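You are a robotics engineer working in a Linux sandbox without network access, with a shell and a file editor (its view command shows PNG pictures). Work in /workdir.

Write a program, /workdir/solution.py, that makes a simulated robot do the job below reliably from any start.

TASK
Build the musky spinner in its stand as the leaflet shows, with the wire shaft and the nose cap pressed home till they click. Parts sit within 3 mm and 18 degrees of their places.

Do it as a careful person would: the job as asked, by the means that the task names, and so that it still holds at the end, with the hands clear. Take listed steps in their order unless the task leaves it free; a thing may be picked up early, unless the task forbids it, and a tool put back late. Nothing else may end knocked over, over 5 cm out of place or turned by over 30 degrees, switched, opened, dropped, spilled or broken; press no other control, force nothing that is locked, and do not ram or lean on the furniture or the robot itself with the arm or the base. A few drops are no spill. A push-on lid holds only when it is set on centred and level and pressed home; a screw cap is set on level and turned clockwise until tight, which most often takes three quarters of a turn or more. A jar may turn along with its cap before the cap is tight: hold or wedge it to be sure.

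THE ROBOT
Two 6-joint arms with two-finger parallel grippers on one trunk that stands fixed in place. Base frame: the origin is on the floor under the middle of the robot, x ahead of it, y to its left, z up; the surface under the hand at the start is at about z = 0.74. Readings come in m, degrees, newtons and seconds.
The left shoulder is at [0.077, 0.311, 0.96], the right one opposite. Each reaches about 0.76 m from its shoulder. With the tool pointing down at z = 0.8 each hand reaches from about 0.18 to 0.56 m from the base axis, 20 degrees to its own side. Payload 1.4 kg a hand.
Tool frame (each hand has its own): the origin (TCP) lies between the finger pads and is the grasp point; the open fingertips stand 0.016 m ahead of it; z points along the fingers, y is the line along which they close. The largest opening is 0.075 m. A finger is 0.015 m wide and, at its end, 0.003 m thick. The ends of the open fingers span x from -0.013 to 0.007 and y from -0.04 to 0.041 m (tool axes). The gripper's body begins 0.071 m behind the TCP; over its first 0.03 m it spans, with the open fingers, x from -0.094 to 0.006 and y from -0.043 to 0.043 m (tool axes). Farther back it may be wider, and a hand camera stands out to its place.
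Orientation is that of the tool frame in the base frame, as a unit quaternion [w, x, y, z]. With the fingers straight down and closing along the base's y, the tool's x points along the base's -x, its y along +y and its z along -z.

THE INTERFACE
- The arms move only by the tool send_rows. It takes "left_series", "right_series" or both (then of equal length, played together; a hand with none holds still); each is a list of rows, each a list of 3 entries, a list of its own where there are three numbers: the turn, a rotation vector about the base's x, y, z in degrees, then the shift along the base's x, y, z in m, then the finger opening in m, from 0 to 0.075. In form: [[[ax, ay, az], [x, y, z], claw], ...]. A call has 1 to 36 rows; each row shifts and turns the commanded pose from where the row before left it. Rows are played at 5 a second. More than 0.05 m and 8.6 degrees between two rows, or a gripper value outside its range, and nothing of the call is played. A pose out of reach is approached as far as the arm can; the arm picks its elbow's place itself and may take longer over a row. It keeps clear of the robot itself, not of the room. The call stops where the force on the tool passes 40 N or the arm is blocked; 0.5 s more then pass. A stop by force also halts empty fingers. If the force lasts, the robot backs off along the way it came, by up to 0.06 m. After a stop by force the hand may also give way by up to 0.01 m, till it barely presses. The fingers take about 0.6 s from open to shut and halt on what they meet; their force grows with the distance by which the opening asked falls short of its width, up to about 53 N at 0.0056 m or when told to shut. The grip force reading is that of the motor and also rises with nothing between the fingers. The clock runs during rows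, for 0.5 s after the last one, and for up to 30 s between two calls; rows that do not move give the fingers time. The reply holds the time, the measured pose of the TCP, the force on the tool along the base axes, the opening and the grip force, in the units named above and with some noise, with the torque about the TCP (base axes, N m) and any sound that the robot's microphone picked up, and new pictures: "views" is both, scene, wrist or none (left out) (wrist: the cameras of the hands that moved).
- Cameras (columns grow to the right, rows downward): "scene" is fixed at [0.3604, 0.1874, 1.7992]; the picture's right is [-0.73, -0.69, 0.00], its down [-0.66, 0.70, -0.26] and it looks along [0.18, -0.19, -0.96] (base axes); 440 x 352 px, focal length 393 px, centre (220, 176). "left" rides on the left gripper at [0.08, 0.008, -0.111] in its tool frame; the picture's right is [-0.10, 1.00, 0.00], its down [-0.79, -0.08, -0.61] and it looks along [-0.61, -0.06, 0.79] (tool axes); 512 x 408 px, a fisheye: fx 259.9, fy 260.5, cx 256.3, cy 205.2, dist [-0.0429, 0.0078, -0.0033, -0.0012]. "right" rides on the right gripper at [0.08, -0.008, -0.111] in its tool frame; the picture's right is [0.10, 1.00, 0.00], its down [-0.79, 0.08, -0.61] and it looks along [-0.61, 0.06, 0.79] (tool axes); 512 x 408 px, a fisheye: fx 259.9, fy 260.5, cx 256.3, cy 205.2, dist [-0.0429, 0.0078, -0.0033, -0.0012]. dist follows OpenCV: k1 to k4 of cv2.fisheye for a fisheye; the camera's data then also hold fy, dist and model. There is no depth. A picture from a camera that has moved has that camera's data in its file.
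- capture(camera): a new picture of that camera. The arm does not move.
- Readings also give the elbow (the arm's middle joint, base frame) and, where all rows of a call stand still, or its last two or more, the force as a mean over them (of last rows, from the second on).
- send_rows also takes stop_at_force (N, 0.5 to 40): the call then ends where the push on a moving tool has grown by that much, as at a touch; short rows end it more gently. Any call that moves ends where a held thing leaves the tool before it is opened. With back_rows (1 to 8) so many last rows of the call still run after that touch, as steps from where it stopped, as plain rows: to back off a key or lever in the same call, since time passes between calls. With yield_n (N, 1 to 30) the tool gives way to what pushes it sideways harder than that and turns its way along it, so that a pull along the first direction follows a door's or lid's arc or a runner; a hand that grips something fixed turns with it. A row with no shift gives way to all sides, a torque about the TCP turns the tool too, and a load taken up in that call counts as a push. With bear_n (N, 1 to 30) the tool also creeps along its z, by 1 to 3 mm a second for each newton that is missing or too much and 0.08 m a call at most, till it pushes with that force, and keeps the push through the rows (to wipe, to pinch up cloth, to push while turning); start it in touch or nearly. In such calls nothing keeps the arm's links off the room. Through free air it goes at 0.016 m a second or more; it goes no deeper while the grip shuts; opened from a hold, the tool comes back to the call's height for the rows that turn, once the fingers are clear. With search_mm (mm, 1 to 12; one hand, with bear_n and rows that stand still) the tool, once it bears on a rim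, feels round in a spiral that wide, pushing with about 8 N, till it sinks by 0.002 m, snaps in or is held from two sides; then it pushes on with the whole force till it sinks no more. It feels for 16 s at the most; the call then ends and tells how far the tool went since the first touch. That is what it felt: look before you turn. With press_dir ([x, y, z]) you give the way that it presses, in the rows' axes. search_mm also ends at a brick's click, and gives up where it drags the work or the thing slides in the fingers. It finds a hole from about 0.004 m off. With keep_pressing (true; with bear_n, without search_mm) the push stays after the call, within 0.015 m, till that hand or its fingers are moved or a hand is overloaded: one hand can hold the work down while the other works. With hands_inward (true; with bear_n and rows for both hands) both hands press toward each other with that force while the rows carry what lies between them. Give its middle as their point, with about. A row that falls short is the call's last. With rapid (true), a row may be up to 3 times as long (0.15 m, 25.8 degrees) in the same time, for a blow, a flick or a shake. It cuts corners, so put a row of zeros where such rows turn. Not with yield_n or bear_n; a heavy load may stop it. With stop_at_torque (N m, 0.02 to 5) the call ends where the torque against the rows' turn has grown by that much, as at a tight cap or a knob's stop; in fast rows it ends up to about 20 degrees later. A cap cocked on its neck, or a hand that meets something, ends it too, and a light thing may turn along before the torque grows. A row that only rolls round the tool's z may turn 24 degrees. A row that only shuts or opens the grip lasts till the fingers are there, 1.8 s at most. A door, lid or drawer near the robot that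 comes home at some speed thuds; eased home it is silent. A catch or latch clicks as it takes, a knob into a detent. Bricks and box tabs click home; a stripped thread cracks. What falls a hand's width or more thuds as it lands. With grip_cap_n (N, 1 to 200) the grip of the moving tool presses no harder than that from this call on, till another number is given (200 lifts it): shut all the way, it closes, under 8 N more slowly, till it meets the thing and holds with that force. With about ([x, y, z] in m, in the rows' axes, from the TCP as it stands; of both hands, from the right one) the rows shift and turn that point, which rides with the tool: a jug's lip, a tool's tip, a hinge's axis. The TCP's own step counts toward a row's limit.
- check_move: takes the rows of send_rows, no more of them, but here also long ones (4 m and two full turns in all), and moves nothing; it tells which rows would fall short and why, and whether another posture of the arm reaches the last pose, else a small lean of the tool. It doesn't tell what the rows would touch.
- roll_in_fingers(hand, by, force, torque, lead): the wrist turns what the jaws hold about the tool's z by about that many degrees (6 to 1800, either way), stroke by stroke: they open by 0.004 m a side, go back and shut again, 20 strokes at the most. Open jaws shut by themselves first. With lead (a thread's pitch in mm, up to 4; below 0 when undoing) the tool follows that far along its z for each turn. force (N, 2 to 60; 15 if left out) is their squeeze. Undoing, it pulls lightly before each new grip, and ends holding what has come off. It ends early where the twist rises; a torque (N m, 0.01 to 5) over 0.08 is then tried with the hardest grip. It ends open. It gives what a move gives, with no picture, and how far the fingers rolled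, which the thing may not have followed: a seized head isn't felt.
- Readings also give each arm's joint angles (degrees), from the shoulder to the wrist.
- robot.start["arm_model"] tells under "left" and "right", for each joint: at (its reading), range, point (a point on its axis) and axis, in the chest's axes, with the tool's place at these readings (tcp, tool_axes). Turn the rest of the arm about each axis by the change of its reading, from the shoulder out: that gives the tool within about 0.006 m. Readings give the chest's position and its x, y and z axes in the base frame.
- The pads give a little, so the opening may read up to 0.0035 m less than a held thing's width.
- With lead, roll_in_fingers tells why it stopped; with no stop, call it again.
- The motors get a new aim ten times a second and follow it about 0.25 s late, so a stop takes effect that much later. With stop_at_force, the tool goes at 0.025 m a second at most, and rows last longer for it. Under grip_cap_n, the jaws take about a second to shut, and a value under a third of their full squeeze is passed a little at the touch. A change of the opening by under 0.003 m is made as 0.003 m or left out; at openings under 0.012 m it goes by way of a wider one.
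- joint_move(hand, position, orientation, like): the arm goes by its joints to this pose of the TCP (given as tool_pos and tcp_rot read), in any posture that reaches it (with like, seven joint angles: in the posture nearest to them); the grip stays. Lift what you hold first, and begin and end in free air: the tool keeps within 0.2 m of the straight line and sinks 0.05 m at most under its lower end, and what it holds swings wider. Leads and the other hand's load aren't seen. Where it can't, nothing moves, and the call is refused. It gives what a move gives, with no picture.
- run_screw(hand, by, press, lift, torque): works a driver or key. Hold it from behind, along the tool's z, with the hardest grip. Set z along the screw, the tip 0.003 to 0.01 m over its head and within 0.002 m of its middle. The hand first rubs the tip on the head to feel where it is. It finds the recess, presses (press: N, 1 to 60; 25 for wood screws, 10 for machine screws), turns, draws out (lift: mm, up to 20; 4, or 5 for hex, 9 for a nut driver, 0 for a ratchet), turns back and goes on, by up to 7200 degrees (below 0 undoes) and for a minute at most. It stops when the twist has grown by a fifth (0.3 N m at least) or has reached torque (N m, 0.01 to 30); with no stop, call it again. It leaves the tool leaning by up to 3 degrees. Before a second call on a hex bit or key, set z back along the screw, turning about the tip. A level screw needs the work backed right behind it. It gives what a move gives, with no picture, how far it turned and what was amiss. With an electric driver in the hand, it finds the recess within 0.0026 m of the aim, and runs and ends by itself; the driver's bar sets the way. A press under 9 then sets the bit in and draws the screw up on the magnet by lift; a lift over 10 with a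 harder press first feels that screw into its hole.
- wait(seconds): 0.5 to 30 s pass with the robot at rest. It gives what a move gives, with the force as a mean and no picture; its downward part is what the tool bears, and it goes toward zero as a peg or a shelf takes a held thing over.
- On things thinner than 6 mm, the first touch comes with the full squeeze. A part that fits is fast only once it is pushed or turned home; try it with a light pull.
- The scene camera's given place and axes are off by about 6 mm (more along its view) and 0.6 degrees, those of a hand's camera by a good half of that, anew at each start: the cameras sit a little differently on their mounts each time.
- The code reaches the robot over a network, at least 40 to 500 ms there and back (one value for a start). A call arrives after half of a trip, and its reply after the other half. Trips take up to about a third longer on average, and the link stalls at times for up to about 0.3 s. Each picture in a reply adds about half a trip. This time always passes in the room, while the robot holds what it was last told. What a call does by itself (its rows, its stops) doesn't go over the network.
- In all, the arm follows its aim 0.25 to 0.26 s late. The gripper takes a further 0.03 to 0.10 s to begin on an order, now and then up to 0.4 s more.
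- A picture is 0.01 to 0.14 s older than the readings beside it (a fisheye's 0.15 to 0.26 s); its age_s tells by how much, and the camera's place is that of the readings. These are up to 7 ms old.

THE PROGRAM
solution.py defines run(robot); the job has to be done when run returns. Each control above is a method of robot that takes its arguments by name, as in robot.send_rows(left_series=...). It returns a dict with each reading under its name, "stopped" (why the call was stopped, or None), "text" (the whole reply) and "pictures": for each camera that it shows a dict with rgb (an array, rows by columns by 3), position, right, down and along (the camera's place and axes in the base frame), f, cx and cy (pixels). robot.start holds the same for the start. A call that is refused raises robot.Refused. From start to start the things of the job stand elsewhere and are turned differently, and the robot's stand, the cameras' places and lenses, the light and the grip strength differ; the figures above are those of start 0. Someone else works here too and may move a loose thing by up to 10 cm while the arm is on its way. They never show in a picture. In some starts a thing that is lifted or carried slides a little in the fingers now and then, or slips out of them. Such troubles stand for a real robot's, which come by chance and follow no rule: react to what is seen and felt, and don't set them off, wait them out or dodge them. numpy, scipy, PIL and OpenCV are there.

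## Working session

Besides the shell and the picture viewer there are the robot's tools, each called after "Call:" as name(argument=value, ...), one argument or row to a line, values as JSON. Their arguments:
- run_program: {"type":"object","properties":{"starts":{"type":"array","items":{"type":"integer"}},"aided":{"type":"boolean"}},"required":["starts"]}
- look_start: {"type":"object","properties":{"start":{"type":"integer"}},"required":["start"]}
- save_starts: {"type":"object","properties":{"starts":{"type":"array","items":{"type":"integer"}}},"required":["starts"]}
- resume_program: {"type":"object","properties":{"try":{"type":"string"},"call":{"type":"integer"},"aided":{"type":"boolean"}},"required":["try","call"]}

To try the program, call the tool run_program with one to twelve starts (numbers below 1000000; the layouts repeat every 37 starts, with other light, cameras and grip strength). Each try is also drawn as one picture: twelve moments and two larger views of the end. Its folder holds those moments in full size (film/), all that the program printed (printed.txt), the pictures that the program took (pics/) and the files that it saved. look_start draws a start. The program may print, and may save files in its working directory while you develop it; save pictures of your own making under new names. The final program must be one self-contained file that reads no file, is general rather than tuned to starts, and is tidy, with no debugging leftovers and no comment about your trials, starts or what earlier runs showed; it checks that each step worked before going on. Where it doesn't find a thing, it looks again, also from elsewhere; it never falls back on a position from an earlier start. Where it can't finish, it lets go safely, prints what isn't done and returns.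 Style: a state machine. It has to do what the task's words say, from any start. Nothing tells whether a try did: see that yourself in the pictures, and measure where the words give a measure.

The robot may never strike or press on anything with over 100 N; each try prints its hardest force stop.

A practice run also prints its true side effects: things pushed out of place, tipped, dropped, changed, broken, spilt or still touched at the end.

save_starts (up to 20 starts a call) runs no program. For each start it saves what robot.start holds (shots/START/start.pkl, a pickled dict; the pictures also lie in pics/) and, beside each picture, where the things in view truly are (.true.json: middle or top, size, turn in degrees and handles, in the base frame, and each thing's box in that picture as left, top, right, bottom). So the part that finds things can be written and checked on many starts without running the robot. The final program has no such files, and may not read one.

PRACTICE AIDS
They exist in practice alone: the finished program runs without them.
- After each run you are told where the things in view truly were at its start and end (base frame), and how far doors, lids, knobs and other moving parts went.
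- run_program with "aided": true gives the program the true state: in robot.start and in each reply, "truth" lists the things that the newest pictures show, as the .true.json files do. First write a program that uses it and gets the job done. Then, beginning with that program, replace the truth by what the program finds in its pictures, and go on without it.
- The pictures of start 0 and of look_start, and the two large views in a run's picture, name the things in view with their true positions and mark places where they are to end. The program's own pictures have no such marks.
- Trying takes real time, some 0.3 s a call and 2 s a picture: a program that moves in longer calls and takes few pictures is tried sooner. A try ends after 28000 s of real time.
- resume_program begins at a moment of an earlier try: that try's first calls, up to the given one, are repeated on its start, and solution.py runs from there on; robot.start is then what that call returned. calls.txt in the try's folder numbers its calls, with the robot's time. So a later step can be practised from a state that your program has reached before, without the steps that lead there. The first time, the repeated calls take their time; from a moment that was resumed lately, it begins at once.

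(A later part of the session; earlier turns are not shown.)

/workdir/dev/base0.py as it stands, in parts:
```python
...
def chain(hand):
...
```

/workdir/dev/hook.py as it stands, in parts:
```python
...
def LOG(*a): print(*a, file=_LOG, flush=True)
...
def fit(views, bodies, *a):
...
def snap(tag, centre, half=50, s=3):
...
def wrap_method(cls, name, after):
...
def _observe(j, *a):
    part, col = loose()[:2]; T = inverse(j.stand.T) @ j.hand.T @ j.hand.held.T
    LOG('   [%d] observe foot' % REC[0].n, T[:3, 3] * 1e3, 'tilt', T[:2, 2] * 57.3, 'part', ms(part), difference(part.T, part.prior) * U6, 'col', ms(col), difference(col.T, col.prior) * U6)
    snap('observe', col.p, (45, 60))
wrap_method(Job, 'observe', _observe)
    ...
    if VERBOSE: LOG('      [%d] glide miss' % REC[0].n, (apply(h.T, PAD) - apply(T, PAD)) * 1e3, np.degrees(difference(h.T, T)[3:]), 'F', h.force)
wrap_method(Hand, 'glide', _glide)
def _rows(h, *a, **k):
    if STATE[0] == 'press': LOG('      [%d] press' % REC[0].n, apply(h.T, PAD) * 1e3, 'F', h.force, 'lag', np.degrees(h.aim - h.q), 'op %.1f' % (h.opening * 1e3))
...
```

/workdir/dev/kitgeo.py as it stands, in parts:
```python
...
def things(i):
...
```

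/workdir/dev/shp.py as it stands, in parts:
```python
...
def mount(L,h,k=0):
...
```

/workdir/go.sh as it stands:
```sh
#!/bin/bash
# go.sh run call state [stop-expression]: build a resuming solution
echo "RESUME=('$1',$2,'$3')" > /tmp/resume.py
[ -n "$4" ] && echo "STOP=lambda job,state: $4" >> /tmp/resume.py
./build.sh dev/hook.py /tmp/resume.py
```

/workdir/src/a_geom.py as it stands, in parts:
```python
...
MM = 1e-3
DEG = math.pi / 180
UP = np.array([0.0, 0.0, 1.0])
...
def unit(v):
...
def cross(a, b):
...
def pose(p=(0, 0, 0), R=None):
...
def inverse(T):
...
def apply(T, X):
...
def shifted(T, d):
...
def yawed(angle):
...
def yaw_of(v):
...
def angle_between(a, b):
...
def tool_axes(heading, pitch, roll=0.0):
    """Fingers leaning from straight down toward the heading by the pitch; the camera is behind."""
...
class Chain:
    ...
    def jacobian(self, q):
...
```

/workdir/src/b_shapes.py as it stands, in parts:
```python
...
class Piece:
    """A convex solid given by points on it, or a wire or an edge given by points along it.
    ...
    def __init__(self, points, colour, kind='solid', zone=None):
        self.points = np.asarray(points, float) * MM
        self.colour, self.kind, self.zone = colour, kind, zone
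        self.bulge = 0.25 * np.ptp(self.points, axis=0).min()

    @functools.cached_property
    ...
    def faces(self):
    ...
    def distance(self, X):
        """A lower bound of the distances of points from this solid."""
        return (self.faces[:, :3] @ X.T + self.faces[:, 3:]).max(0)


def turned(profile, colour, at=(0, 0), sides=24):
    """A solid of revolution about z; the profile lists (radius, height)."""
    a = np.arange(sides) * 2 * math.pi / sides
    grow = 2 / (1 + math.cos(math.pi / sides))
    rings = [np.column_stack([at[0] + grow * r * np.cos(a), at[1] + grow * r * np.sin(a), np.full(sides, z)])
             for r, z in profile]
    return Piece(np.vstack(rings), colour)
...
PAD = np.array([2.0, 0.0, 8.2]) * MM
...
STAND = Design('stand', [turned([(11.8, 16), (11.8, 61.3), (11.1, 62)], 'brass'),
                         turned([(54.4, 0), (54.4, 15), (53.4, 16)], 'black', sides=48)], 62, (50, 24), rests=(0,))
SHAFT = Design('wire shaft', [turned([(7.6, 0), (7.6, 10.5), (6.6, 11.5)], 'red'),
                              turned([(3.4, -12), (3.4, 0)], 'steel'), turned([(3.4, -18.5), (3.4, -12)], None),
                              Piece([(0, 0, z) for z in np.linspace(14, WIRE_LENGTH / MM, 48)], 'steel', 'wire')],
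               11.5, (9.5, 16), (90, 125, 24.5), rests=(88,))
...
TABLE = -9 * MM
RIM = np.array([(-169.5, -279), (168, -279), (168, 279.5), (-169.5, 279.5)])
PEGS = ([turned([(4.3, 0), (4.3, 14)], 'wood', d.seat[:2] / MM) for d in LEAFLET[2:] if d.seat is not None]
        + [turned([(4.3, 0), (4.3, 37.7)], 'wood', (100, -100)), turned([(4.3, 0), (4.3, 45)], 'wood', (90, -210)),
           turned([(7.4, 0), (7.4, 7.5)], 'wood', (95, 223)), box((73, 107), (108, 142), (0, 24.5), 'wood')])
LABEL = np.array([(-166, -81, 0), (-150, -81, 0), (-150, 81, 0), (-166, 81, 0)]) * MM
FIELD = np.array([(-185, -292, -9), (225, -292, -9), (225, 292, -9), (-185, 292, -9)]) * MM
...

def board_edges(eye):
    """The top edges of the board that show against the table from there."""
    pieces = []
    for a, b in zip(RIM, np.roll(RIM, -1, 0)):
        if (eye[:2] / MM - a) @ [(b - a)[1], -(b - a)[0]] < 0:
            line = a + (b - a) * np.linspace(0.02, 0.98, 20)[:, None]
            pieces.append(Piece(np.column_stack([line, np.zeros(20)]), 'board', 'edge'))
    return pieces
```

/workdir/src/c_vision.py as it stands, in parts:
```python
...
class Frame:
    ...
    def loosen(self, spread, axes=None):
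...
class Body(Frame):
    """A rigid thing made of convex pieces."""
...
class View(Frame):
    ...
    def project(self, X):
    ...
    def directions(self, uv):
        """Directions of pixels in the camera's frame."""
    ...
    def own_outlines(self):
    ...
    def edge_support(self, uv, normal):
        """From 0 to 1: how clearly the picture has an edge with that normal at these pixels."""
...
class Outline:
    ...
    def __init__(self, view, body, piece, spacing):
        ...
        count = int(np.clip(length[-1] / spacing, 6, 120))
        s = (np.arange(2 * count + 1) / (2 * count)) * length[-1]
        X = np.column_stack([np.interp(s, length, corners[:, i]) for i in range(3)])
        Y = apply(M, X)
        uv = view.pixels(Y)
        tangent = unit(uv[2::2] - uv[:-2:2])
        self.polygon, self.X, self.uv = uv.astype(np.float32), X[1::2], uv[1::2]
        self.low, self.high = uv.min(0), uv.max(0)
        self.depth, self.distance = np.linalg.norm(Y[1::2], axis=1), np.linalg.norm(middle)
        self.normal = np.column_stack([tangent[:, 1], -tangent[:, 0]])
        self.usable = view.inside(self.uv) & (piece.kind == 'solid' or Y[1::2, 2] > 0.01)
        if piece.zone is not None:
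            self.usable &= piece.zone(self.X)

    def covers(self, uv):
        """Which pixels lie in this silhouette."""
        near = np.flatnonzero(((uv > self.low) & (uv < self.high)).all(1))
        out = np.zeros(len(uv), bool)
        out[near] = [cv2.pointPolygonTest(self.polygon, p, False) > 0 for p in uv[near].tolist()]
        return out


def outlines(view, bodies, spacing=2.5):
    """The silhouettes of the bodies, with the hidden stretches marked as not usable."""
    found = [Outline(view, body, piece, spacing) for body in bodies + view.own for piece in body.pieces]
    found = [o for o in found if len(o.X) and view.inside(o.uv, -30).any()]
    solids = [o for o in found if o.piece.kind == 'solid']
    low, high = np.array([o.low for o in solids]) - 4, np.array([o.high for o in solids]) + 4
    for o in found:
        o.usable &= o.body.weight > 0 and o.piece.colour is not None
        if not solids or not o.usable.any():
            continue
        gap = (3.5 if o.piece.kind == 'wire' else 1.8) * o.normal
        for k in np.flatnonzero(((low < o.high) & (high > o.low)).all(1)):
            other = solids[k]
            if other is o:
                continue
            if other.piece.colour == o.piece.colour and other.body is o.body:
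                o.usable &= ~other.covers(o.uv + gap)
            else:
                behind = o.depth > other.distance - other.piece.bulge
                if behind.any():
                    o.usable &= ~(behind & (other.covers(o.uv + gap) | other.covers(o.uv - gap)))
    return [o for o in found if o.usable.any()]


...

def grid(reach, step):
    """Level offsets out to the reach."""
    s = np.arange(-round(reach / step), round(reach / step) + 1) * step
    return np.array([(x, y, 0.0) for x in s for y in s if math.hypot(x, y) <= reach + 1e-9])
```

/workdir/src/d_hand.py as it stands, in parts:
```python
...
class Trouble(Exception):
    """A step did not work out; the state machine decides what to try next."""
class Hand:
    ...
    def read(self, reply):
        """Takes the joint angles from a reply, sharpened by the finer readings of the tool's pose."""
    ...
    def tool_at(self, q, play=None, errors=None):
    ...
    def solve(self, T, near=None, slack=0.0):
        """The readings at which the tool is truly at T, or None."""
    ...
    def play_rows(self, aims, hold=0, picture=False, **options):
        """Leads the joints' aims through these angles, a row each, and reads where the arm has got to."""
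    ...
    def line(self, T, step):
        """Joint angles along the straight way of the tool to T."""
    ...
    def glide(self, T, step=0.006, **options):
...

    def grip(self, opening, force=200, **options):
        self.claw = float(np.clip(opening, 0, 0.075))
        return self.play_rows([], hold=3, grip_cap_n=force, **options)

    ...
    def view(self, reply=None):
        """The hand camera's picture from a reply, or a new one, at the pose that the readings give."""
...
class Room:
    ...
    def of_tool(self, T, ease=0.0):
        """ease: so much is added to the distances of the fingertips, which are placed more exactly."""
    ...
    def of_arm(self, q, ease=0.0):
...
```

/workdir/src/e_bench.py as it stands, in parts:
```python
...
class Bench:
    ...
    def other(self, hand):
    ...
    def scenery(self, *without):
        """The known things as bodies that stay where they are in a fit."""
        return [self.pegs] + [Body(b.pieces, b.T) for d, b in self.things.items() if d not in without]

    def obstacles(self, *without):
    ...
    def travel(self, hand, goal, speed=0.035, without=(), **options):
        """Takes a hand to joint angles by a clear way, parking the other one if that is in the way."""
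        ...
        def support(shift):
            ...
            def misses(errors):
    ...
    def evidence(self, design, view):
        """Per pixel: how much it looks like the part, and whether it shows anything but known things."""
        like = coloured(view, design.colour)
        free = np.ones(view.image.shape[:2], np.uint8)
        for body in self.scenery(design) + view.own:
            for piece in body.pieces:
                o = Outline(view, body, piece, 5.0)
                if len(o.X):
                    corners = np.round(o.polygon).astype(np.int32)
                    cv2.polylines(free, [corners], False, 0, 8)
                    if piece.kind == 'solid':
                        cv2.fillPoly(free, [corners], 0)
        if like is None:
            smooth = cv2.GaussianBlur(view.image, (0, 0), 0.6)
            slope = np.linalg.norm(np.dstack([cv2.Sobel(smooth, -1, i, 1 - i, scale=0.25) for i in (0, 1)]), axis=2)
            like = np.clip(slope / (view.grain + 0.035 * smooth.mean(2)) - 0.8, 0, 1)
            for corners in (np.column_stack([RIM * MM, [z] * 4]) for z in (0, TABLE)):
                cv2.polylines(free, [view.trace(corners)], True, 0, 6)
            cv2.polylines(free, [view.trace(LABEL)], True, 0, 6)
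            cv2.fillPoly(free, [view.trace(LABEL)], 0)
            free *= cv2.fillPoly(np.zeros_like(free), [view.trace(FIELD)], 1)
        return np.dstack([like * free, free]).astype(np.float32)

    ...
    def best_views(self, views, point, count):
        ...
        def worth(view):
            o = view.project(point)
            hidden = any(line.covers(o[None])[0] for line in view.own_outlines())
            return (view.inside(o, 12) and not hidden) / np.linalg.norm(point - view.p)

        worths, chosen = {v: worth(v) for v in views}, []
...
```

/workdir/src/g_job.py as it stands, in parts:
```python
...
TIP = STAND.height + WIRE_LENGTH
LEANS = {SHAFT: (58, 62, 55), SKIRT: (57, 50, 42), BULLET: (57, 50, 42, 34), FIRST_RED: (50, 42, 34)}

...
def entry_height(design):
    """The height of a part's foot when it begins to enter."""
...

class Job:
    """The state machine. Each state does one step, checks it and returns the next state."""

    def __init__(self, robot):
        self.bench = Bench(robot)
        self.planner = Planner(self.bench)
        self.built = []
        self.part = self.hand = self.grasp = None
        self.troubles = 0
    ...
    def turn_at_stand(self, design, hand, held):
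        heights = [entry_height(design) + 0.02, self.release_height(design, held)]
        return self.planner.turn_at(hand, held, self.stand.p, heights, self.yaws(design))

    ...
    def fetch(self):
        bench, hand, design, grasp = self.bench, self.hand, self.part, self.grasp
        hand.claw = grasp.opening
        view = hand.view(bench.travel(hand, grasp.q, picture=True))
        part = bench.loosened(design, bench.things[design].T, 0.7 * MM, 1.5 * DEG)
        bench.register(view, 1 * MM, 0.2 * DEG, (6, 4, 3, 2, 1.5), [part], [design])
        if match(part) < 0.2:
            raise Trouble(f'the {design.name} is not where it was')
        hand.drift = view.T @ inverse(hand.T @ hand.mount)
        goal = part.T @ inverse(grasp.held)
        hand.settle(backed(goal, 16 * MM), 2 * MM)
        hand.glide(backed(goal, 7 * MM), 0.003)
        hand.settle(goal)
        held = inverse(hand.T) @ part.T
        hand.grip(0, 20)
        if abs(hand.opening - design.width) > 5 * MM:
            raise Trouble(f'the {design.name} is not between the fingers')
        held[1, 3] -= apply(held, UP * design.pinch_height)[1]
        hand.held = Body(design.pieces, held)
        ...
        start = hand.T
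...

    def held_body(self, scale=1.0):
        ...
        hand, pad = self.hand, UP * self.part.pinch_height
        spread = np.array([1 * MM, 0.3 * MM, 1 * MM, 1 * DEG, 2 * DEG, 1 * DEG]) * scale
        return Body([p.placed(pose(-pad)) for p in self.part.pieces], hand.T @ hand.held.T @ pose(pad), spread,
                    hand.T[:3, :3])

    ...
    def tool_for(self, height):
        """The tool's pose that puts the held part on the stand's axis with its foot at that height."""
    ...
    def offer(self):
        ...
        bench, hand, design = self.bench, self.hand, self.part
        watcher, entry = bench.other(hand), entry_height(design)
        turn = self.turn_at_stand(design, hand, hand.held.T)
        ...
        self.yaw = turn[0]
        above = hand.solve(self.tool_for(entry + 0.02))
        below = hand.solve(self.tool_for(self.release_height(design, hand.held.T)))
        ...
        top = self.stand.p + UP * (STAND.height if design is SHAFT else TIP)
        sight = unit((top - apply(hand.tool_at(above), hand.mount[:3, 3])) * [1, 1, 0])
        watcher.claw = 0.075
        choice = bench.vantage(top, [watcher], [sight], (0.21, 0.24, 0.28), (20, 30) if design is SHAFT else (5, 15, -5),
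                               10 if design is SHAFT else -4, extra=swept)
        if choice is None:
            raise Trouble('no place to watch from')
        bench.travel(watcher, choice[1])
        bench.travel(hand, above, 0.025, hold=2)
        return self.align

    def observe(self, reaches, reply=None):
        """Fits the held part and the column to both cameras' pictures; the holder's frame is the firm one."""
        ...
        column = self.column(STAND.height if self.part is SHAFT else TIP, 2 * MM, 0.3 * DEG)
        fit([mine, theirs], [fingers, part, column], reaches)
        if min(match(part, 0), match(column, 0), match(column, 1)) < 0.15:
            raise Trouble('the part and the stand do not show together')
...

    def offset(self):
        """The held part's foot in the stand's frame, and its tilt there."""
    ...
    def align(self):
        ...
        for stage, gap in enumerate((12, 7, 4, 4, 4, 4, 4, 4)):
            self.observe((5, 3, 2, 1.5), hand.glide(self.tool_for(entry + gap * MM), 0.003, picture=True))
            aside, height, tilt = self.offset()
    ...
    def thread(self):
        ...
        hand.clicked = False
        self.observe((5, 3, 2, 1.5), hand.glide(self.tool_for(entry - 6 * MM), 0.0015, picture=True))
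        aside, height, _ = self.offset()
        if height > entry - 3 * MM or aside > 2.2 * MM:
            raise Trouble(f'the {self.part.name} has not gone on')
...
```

View /tmp/p.png

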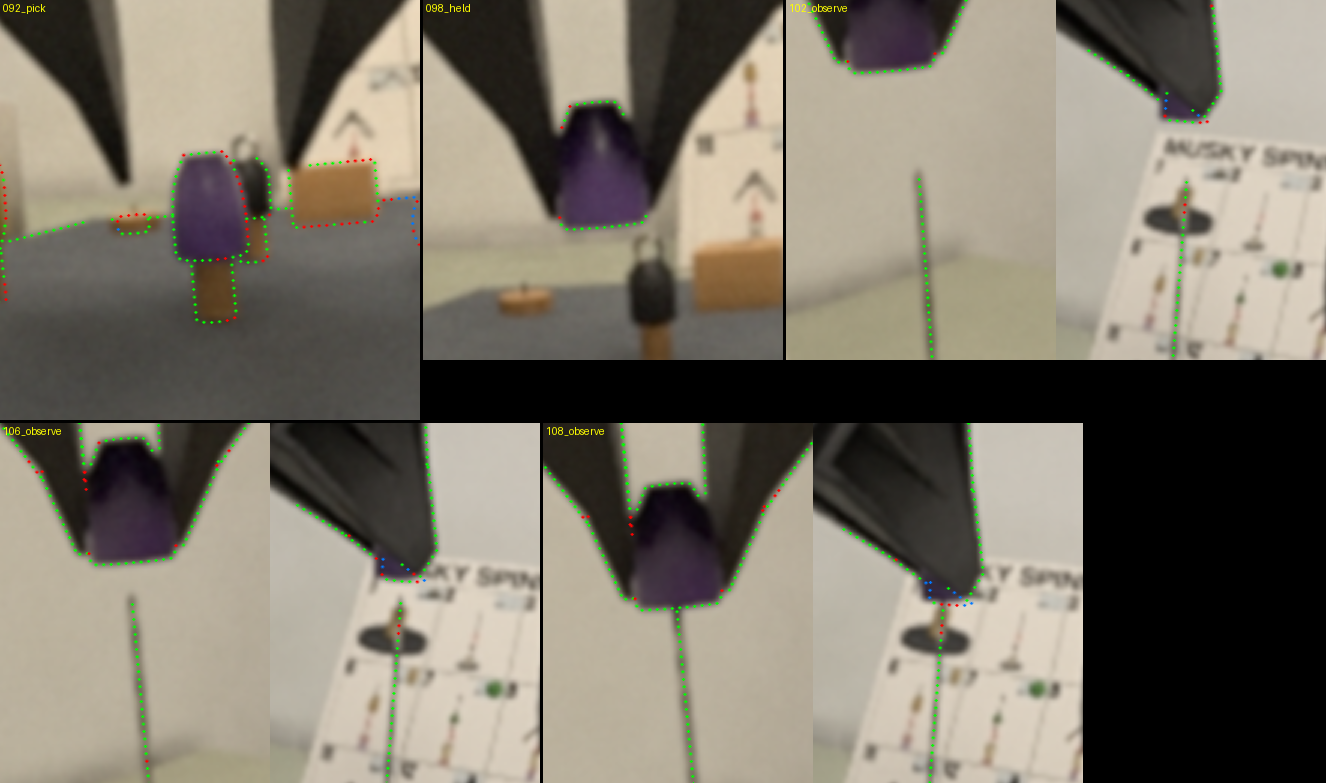

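View /tmp/lab.png

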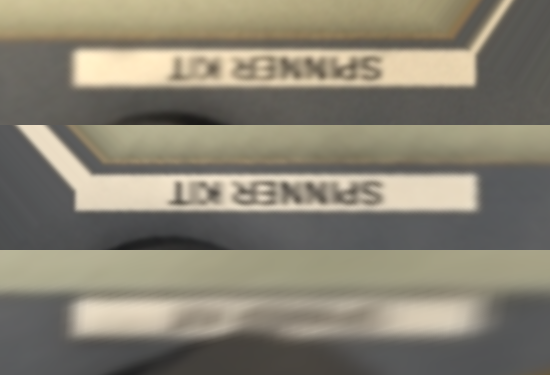

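```bash
cd /workdir && cp -r src /tmp/src_ctx5 && python - <<'E'
import re
def sub(f,a,b,n=1):
    s=open(f).read(); assert s.count(a)>=1,(f,a); open(f,'w').write(s.replace(a,b) if n==0 else s.replace(a,b,n))
f='src/b_shapes.py'
sub(f,"        self.bulge = 0.25 * np.ptp(self.points, axis=0).min()\n","")
sub(f,'''        return (self.faces[:, :3] @ X.T + self.faces[:, 3:]).max(0)
''','''        return (self.faces[:, :3] @ X.T + self.faces[:, 3:]).max(0)

    def meets(self, eye, rays):
        """How far each ray from the eye goes before it meets this solid; infinite where it misses."""
        slope = rays @ self.faces[:, :3].T + 1e-12
        t = -(self.faces[:, :3] @ eye + self.faces[:, 3]) / slope
        enter, leave = np.where(slope < 0, t, 0).max(1), np.where(slope > 0, t, np.inf).min(1)
        return np.where(enter < leave, enter, np.inf)
''')
sub(f,"RIM = np.array([(-169.5, -279), (168, -279), (168, 279.5), (-169.5, 279.5)])","RIM = np.array([(-169.8, -279.7, -.9), (169.2, -279.7, -.9), (169.2, 279.8, -.9), (-169.8, 279.8, -.9)]) * MM")
sub(f,"turned([(4.3, 0), (4.3, 14)], 'wood', d.seat","turned([(4.3, .6), (4.3, 14)], 'wood', d.seat")
sub(f,"turned([(4.3, 0), (4.3, 37.7)], 'wood', (100, -100)), turned([(4.3, 0), (4.3, 45)], 'wood', (90, -210))","turned([(4.3, .6), (4.3, 38)], 'wood', (100, -100)), turned([(4.3, .6), (4.3, 45.2)], 'wood', (90, -210))")
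sub(f,"LABEL = np.array([(-166, -81, 0), (-150, -81, 0), (-150, 81, 0), (-166, 81, 0)]) * MM","LABEL = np.array([(-165.4, -80.3, .2), (-150.7, -80.3, .2), (-150.7, 80.3, .2), (-165.4, 80.3, .2)]) * MM")
s=open(f).read(); s=s[:s.index('def board_edges')]+'''def board_edges(eye):
    """The edges of the board's label, and those of the board that show against the table from there."""
    def sides(corners):
        return list(zip(corners, np.roll(corners, -1, 0)))

    rim = [(a, b) for a, b in sides(RIM) if (eye - a) @ cross(b - a, UP) < 0]
    return [Piece(np.linspace(a, b, 22)[1:-1] / MM, 'board', 'edge') for a, b in rim + sides(LABEL)]
'''
open(f,'w').write(s)
f='src/c_vision.py'
sub(f,"        self.depth, self.distance = np.linalg.norm(Y[1::2], axis=1), np.linalg.norm(middle)\n","        self.depth, self.camera = np.linalg.norm(Y[1::2], axis=1), inverse(M)\n")
s=open(f).read()
a=s.index("    def covers(self, uv):");b=s.index("def outlines(")
s=s[:a]+'''    def meets(self, rays):
        """How far rays, given in the camera's frame, go before they meet the piece."""
        return self.piece.meets(self.camera[:3, 3], rays @ self.camera[:3, :3].T)


'''+s[b:]
a=s.index("        gap = (3.5 if");b=s.index("    return [o for o in found if o.usable.any()]")
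s=s[:a]+'''        gap = (3.5 if o.piece.kind == 'wire' else 1.6) * o.normal
        rays = view.directions(np.stack([o.uv + gap, o.uv - gap])).reshape(-1, 3)
        for k in np.flatnonzero(((low < o.high) & (high > o.low)).all(1)):
            if solids[k] is not o:
                outside, inside = solids[k].meets(rays).reshape(2, -1)
                if solids[k].piece.colour == o.piece.colour:
                    o.usable &= np.isinf(outside)
                o.usable &= np.minimum(outside, inside) > o.depth - 1 * MM
'''+s[b:]
s=s.replace('''def grid(reach, step):''','''def support(view, body, others):
    """From 0 to 1: how well the visible outline of a body lies on the edges of a view."""
    found = [o for o in outlines(view, [body] + others, 1.5) if o.body is body]
    edges = [view.edge_support(o.uv[o.usable], o.normal[o.usable]) for o in found]
    return sum(e.sum() for e in edges) / (8 + sum(len(e) for e in edges))


def grid(reach, step):''')
open(f,'w').write(s)
f='src/e_bench.py'
sub(f,'''        """The known things as bodies that stay where they are in a fit."""
        return [self.pegs] + [Body(b.pieces, b.T) for d, b in self.things.items() if d not in without]
''','''        """The known things as bodies that stay where they are in a fit; only those on their pegs count in it."""
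        return [self.pegs] + [Body(b.pieces, b.T, weight=self.seated(d)) for d, b in self.things.items()
                              if d not in without]

    def seated(self, design):
        return design.seat is not None and np.linalg.norm(self.things[design].p - design.seat) < 2 * MM
''')
sub(f,"for corners in (np.column_stack([RIM * MM, [z] * 4]) for z in (0, TABLE)):","for corners in (RIM, RIM + UP * TABLE):")
sub(f,'''            o = view.project(point)
            hidden = any(line.covers(o[None])[0] for line in view.own_outlines())
            return (view.inside(o, 12) and not hidden) / np.linalg.norm(point - view.p)
''','''            ray = unit(apply(inverse(view.T), [point]))
            hidden = any(np.isfinite(o.meets(ray)[0]) for o in view.own_outlines())
            return (view.inside(view.project(point), 12) and not hidden) / np.linalg.norm(point - view.p)
''')
f='src/f_plan.py'
s=open(f).read()+'''
    def post(self, watcher, point, facing, apart, elevations, swept):
        """Joint angles from which a hand sees a point closely while the other one works there, or None.

        facing: the heading of the working hand. apart: the best angle between the two headings."""
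        room = self.bench.room(watcher, 0.075, alone=True, extra=swept)
        options = []
        for turn, distance, (rank, elevation), aside in itertools.product(
                range(50, 145, 10), (0.17, 0.19, 0.215, 0.25, 0.3), enumerate(elevations), (0, -20, 20)):
            cost = abs(turn * DEG - apart) / (20 * DEG) + distance / 0.03 + 0.4 * rank + abs(aside) / 40
            options.append((cost, facing - watcher.side * turn * DEG, distance, elevation * DEG, aside * DEG))
        for _, heading, distance, elevation, aside in sorted(options):
            sight = yawed(heading) @ [math.cos(elevation), 0, -math.sin(elevation)]
            R = tool_axes(heading + aside, (56 if aside else 50) * DEG - elevation)
            T = pose(point - distance * sight - R @ watcher.mount[:3, 3], R)
            q = watcher.solve(T) if room.of_tool(T) > 0.014 else None
            if q is not None and room.of_arm(q) > 0.014:
                return q
        return None
'''
open(f,'w').write(s)
f='src/g_job.py'
s=open(f).read()
a=s.index("        sight = unit((top - apply");b=s.index("        bench.travel(hand, above")
s=s[:a]+'''        watcher.claw = 0.075
        facing = yaw_of(hand.tool_at(above)[:3, 2])
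        if design is SHAFT:
            post = self.planner.post(watcher, top, facing, 90 * DEG, (20, 30), swept)
        else:
            post = self.planner.post(watcher, top, facing, 120 * DEG, (-8, 2, 12), swept)
        if post is None:
            raise Trouble('no place to watch from')
        bench.travel(watcher, post)
'''+s[b:]
s=s.replace('''        above = hand.solve(self.tool_for(entry + 0.02))''','''        above = hand.solve(self.tool_for(hover_height(design)))''')
s=s.replace("heights = [entry_height(design) + 0.02,","heights = [hover_height(design),")
s=s.replace("watcher, entry = bench.other(hand), entry_height(design)","watcher = bench.other(hand)")
s=s.replace('''class Job:''','''def hover_height(design):
    """The height of a part's foot at which all of it is well above what it goes onto."""
    lowest = min(piece.points[:, 2].min() for piece in design.pieces)
    return (STAND.height if design is SHAFT else TIP) - lowest + 16 * MM


class Job:''')
s=s.replace('''        fit([mine, theirs], [fingers, part, column], reaches)
''','''        if reaches[0] > 5:
            fit([mine, theirs], [fingers, Body(part.pieces, part.T, weight=0), column], reaches)
            sight, start = unit(part.p - mine.p), part.T
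            depths = np.arange(-5, 5.1, 0.5) * MM
            scores = [support(theirs, Body(part.pieces, shifted(start, d * sight)), [fingers])
                      * math.exp(-0.5 * (d / (9 * MM)) ** 2) for d in depths]
            self.scores = scores
            part.T = shifted(start, depths[np.argmax(scores)] * sight)
            part.loosen(HELD_SPREAD, hand.T[:3, :3])
            reaches = (2.5, 2, 1.5)
        fit([mine, theirs], [fingers, part, column], reaches)
''')
s=s.replace('''        spread = np.array([1 * MM, 0.3 * MM, 1 * MM, 1 * DEG, 2 * DEG, 1 * DEG]) * scale
''','''        spread = HELD_SPREAD * scale
''')
s=s.replace("LEANS = {","HELD_SPREAD = np.array([1 * MM, 0.3 * MM, 1 * MM, 1 * DEG, 2 * DEG, 1 * DEG])\nLEANS = {")
s=s.replace('''        self.observe((5, 3, 2, 1.5), hand.glide(self.tool_for(entry - 6 * MM), 0.0015, picture=True))
        aside, height, _ = self.offset()
''','''        goal = self.tool_for(entry - 6 * MM)
        hand.glide(goal, 0.0015, hold=2)
        for radius in (2 * MM, 3.5 * MM):
            if self.offset()[1] > entry - 3 * MM:
                hand.stir(radius)
        self.observe((3, 2, 1.5))
        aside, height, _ = self.offset()
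''')
s=s.replace("self.observe((5, 3, 2, 1.5), hand.glide(self.tool_for(entry + gap * MM)","self.observe((3, 2, 1.5), hand.glide(self.tool_for(entry + gap * MM)")
s=s.replace("hand.grip(0, 20)","hand.grip(0, 20)\n        hand.grip(0, 40)")
open(f,'w').write(s)
sub('src/d_hand.py','''    def grip(self, opening''','''    def stir(self, radius):
        """Leads the aim round in a level spiral out to the radius, and back to where it was."""
        J = self.chain.jacobian(self.aim)[1]
        turns = np.arange(1, 25) * 45 * DEG
        radii = radius * np.minimum(1, 0.4 + turns / turns[-1])
        steps = [[r * math.cos(a), r * math.sin(a), 0, 0, 0, 0] for r, a in zip(radii, turns)]
        self.play_rows([self.aim + np.linalg.solve(J, step) for step in steps] + [self.aim], hold=2)

    def grip(self, opening''')
f='dev/hook.py'
sub(f,"    snap('observe', col.p, (45, 60))","    if a[0][0] > 5: LOG('      depth scores', (np.array(j.scores) * 100).round().astype(int), 'watcher dist %.0f' % (np.linalg.norm(LAST[0][1].p - col.p) * 1e3), 'apart %.0f' % (angle_between(LAST[0][1].p - col.p, LAST[0][0].p - col.p) / DEG))\n    snap('observe', (col.p + part.p) / 2, (42, 50))")
sub(f,"wrap_method(Hand, 'glide', _glide)","wrap_method(Hand, 'glide', _glide)\nwrap_method(Hand, 'stir', lambda h, r: LOG('   [%d] STIR' % REC[0].n, r, apply(h.T, PAD) * 1e3))")
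E
ls runs/022*/states runs/021*/states; ./go.sh 022 91 choose; head -3 runs/022*/calls.txt; tail -3 runs/021*/calls.txt
```

```text
runs/021_start0/states:
051_press.pkl
055_release.pkl
057_g.pkl
059_choose.pkl
061_fetch.pkl
071_offer.pkl
073_align.pkl
079_thread.pkl
081_lower.pkl
087_release.pkl
089_g.pkl
091_choose.pkl
091_fetch.pkl

runs/022_start0/states:
091_choose.pkl
091_fetch.pkl
098_offer.pkl
100_align.pkl
106_thread.pkl
1 4.1 s send_rows
2 4.3 s capture
3 8.6 s send_rows
97 270.1 s send_rows
98 272.3 s send_rows
99 275.0 s send_rows
```

Call:
resume_program(
  try="021_start0",
  call=91,
)

```text
start 0: the program ran to its end; ended at 492 s after 113 calls; force stops 0; side effects: sp bead green is still touched; picture: runs/023_start0/film.png
truly, at the start (base frame, m): wire stand middle [0.464, 0.029, 0.78], turned 106.0 degrees; silicone skirt middle [0.463, 0.35, 0.773], turned 39.0 degrees; bullet weight middle [0.45, 0.201, 0.774], turned -87.0 degrees; glass bead middle [0.455, -0.059, 0.769], turned -87.0 degrees; brass body middle [0.466, 0.272, 0.776], turned -87.0 degrees; glass bead middle [0.459, -0.129, 0.769], turned -87.0 degrees; large twin spoon middle [0.712, -0.172, 0.77], turned 167.0 degrees; glass bead middle [0.525, -0.055, 0.769], turned -87.0 degrees; glass bead middle [0.529, -0.125, 0.769], turned -87.0 degrees; small twin spoon middle [0.492, 0.128, 0.76], turned -110.0 degrees; wire shaft middle [0.63, 0.206, 0.865], turned -87.0 degrees; nose cap middle [0.53, 0.216, 0.776], turned -87.0 degrees; teal t-shirt middle [0.526, 0.514, 0.779], its own corners (two of the hem, then the upper outer ends) [[0.521, 0.434, 0.746], [0.503, 0.509, 0.745], [0.624, 0.531, 0.745], [0.453, 0.453, 0.747]], the middle of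 its top edge [0.579, 0.606, 0.746], 17% lying open; shallow basket middle [0.536, 0.505, 0.78], turned 0.0 degrees; folded teal t-shirt middle [0.532, -0.352, 0.792], turned -90.0 degrees; spinner kit board middle [0.548, 0.076, 0.77], turned -87.0 degrees
truly, at the end (base frame, m): wire stand middle [0.464, 0.029, 0.78], turned 106.0 degrees; silicone skirt middle [0.464, 0.029, 0.847], turned -76.0 degrees; bullet weight middle [0.464, 0.028, 0.882], turned -149.0 degrees; glass bead middle [0.464, 0.028, 0.899], turned -58.0 degrees; brass body middle [0.464, 0.028, 0.918], turned -148.0 degrees; glass bead middle [0.461, 0.026, 1.019], turned -75.0 degrees; large twin spoon middle [0.709, -0.235, 0.754], turned 179.0 degrees; glass bead middle [0.525, -0.055, 0.769], turned -87.0 degrees; glass bead middle [0.529, -0.125, 0.769], turned -87.0 degrees; small twin spoon middle [0.492, 0.128, 0.76], turned -110.0 degrees; wire shaft middle [0.464, 0.029, 0.903], turned -117.0 degrees; nose cap middle [0.53, 0.216, 0.776], turned -87.0 degrees; spinner kit board middle [0.548, 0.076, 0.77], turned -87.0 degrees; folded teal t-shirt middle [0.532, -0.352, 0.792], turned -90.0 degrees
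Trouble('the green bead has not gone on')
```

```bash
cd /workdir && cut -c1-200 runs/023*/log.txt | sed 's/  */ /g'; ls runs/023*/fits | tr '\n' ' '
```

```text
[91] t=258 cpu=1 choose skirt 
[91] t=258 cpu=3 fetch bullet weight left lean 57 cost 0.4 q [ 32. 24. 142. -28. 132. 37.]
 [92] register 146 [-1.39 0.67 0.34 0.1 0.03 -0.07] part 0.88(43) [ 0.11 -0.42 -0.04 0.02 0.01 0. ]
 [99] held 0.97(31) [ 0.28 0.04 0.5 -0.23 0.62 -0.01] opening 13.9
[99] t=279 cpu=3 offer bullet weight 
[101] t=288 cpu=4 align bullet weight 
 [103] observe foot [ 1.03 2.4 276.85] tilt [ 0.86 -0.34] part 0.81(31)/0.95(21) [ 0.12 -0.12 0.22 0.32 0.39 -0. ] col 0.88(59)/0.80(148) [-0.45 0.88 0.22 -0.13 -0.03 0. ]
 depth scores [25 32 41 42 47 55 56 60 60 56 52 46 40 38 42 46 44 46 48 45 43] watcher dist 215 apart 125
 [105] observe foot [ 0.93 -0.71 276.54] tilt [ 0.39 -0.27] part 0.87(31)/0.82(22) [ 0.19 -0.19 -0.02 0.06 -0. -0. ] col 0.93(59)/0.84(147) [-0.7 0.67 0.21 -0.11 -0.06 0. ]
 [107] observe foot [ -0.44 -0.49 269.32] tilt [-0.05 -0.07] part 0.87(31)/0.67(21) [-0.03 -0. -0.01 0.03 0. -0. ] col 0.97(64)/0.84(147) [-0.17 0.15 0.36 -0.05 -0. 0. ]
[107] t=294 cpu=5 thread bullet weight 
 [109] STIR 0.002 [-85.47 -46.95 266.74]
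 [111] observe foot [ 0.47 -1.11 257.24] tilt [-0.49 -0.02] part 0.84(31)/0.64(22) [-0.08 -0.02 -0.05 0.29 0.3 -0.01] col 0.97(69)/0.87(144) [-0.32 -1.4 0.44 0.01 0.09 0. ]
[111] t=304 cpu=5 lower bullet weight 
[117] t=319 cpu=5 release bullet weight 
[119] t=323 cpu=5 check bullet weight 
 [121] check 0.97(38)/0.83(30) [-0.05 0.17 0.14 0.02 0.19 -0. ] in column [ -0.55 -0.46 122.17] yaw -60
[121] t=323 cpu=6 choose bullet weight 
[121] t=323 cpu=6 fetch first red bead right lean 50 cost 0.2 q [ 37. 28. 131. -26. 107. 15.]
 [122] register 214 [ 0.26 -0.32 0.39 -0.12 0.02 0.09] part 0.73(26) [ 0.16 0.02 0.03 -0. 0. 0. ]
 [131] held 1.00(19) [-0.01 0.02 -0.55 -0.01 0.08 0. ] opening 12.4
[131] t=347 cpu=7 offer first red bead 
[133] t=357 cpu=7 align first red bead 
 [135] observe foot [ -0.63 -2.44 278.89] tilt [0.29 0.22] part 0.89(19)/0.75(10) [-0.02 0.01 0. -0.04 0.06 0.01] col 0.88(64)/0.75(159) [-0.05 0.52 0.14 0.11 0.06 0. ]
 depth scores [26 32 34 36 39 42 43 45 45 46 45 45 44 41 44 42 44 40 37 33 32] watcher dist 215 apart 124
 [137] observe foot [ 1.36 0.79 277.66] tilt [-0.29 -0.27] part 0.89(19)/0.92(11) [ 0.19 0.17 -0.04 -0.02 0.03 0. ] col 0.93(60)/0.76(159) [ 0.26 0.07 0.15 -0.05 -0.03 0. ]
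 [139] observe foot [ -0.31 0.05 269.31] tilt [0.28 0.18] part 0.95(19)/0.75(9) [-0.09 -0.07 0.01 -0.06 0.07 0.01] col 0.93(74)/0.76(159) [-0.06 -0.22 0. 0.05 0.03 0. ]
[139] t=362 cpu=8 thread first red bead 
 [142] observe foot [ -0.05 0.91 259.75] tilt [-0.16 -0.12] part 0.89(19)/0.67(8) [-0.09 -0.05 0.04 -0.03 0.01 0.01] col 0.93(80)/0.74(157) [ 0.09 -0.18 0.16 0.04 -0.03 0. ]
[142] t=366 cpu=9 lower first red bead 
[147] t=378 cpu=9 release first red bead 
[149] t=382 cpu=9 check first red bead 
 [151] check 0.74(19)/1.00(24) [ 0.1 -0.08 0.57 -0.01 0.02 0. ] in column [ 0.13 0.15 144.3 ] yaw 30
[151] t=382 cpu=9 choose first red bead 
[151] t=382 cpu=10 fetch brass body left lean 42 cost 0.2 q [ 12. 18. 135. -10. 112. 26.]
 [152] register 130 [-0.95 0.14 0.69 0.02 0.12 -0.05] part 0.94(43) [-0.16 -0.22 -0.03 0.01 -0.01 0. ]
 [159] held 0.73(30) [ 0.15 0. 0.53 -0.11 -0.03 -0.01] opening 12.2
[159] t=404 cpu=11 offer brass body 
[161] t=414 cpu=11 align brass body 
 [163] observe foot [ -0.94 -1.24 279.45] tilt [-0.11 -0.08] part 0.73(30)/0.89(19) [ 0.38 -0.34 -0.11 0.12 0.28 0. ] col 0.85(74)/0.89(171) [-0.36 0.4 1.04 -0.13 0.09 0. ]
 depth scores [20 23 29 36 42 48 53 58 64 67 67 67 64 60 55 45 40 35 36 39 37] watcher dist 216 apart 123
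 [165] observe foot [ -0.58 0.96 276.67] tilt [ 0.63 -0.81] part 0.70(30)/0.80(20) [ 0.16 -0.12 0.04 0.41 0.56 0. ] col 0.82(76)/0.88(170) [ 0.31 0.25 0.38 -0.09 0.03 0. ]
 [167] observe foot [ -0.51 1.46 268.02] tilt [ 0.6 -0.61] part 0.66(29)/0.75(20) [ 0.05 -0.03 0.03 0.36 0.4 -0. ] col 0.78(86)/0.91(170) [-0.21 -0.15 0.26 -0.01 -0. 0. ]
 [169] observe foot [ -0.54 1.11 265.55] tilt [ 0.41 -0.34] part 0.66(29)/0.70(20) [-0.03 -0.01 -0.04 0.14 0.2 0. ] col 0.81(89)/0.94(170) [ 0.1 -0. 0.16 0.01 -0.03 0. ]
 [171] observe foot [ -0.38 0.41 267.23] tilt [ 0.41 -0.1 ] part 0.66(29)/0.85(20) [-0.02 -0.04 0.04 0.24 0.39 0.01] col 0.86(85)/0.92(170) [-0.11 -0.31 0.13 -0.02 -0.01 0. ]
[171] t=425 cpu=13 thread brass body 
 [174] observe foot [ 0.18 -0.2 257.24] tilt [ 0.67 -0.17] part 0.69(29)/0.84(21) [-0.11 -0.01 -0.05 0.16 0.35 -0.02] col 0.81(96)/0.93(167) [ 0.08 0.18 0.09 0.02 -0.01 0. ]
[174] t=428 cpu=14 lower brass body 
[178] t=439 cpu=14 release brass body 
[180] t=443 cpu=14 check brass body 
 [182] check 0.97(40)/0.88(33) [-0.19 -0.07 -0.6 -0.01 0.03 0. ] in column [ 0.05 -0.41 155.38] yaw -60
[182] t=443 cpu=14 choose brass body 
[182] t=443 cpu=15 fetch green bead right lean 42 cost 0.3 q [ 19. 23. 131. -14. 79. -11.]
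 [183] register 170 [ 0.19 0.19 0.61 -0.15 0.02 -0.03] part 0.58(26) [-0.03 -0.24 -0.03 0. 0. 0. ]
 [191] held 0.56(18) [ 0.01 0.04 -0.04 -0.03 0.06 -0. ] opening 12.0
[191] t=463 cpu=15 offer green bead 
[193] t=470 cpu=16 align green bead 
 [195] observe foot [ 1.24 0.08 280.7 ] tilt [0.05 0.02] part 1.00(17)/0.58(12) [ 0.14 0.07 0.23 -0.15 0.16 -0.01] col 0.82(95)/0.78(181) [ 0.28 0.5 -0.04 0.04 0.07 0. ]
 depth scores [19 26 29 30 33 34 33 24 28 28 34 40 42 43 47 44 46 48 43 42 38] watcher dist 215 apart 124
 [197] observe foot [ 0.76 -0.08 274.61] tilt [0.29 0.09] part 1.00(17)/0.67(12) [ 0.08 0.07 -0.1 -0.04 0.05 -0. ] col 0.84(109)/0.79(181) [-0.14 0.4 0.08 -0.08 -0.01 0. ]
 [199] observe foot [ 0.4 0.55 269.14] tilt [0.52 0.35] part 1.00(17)/0.67(12) [ 0.12 0.11 0.04 -0.18 0.22 -0. ] col 0.90(118)/0.78(181) [0.06 0.06 0.08 0.03 0.05 0. ]
[199] t=476 cpu=17 thread green bead 
 [201] STIR 0.002 [-89.16 -44.3 269.04]
 [202] STIR 0.0035 [-89.94 -46.85 269.39]
 [204] observe foot [ -1.19 -0.69 262.4 ] tilt [-0.41 -0.22] part 1.00(17)/0.58(12) [-0.11 -0.06 0.08 -0.2 0.23 -0. ] col 0.90(132)/0.76(181) [ 0.13 -0.26 -0.18 -0.01 0.05 0. ]
Traceback (most recent call last):
 File "solution.py", line 1793, in run
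 while state: state = job.advance(state)
 ~~~~~~~~~~~^^^^^^^
 File "solution.py", line 1784, in advance
 return _advance(job, state)
 File "solution.py", line 1428, in advance
 return state()
 File "solution.py", line 1628, in thread
 raise Trouble(f'the {self.part.name} has not gone on')
<run_path>.Trouble: the green bead has not gone on

092_pick.png 099_held.png 103_observe.png 105_observe.png 107_observe.png 111_observe.png 121_check.png 122_pick.png 131_held.png 135_observe.png 137_observe.png 139_observe.png 142_observe.png 151_check.png 152_pick.png 159_held.png 163_observe.png 165_observe.png 167_observe.png 169_observe.png 171_observe.png 174_observe.png 182_check.png 183_pick.png 191_held.png 195_observe.png 197_observe.png 199_observe.png 204_observe.png 
```

```bash
cd /workdir/dev && python pack.py 023 103 135 159 163 183 191 195 204 182
```

```text
(no output)
```

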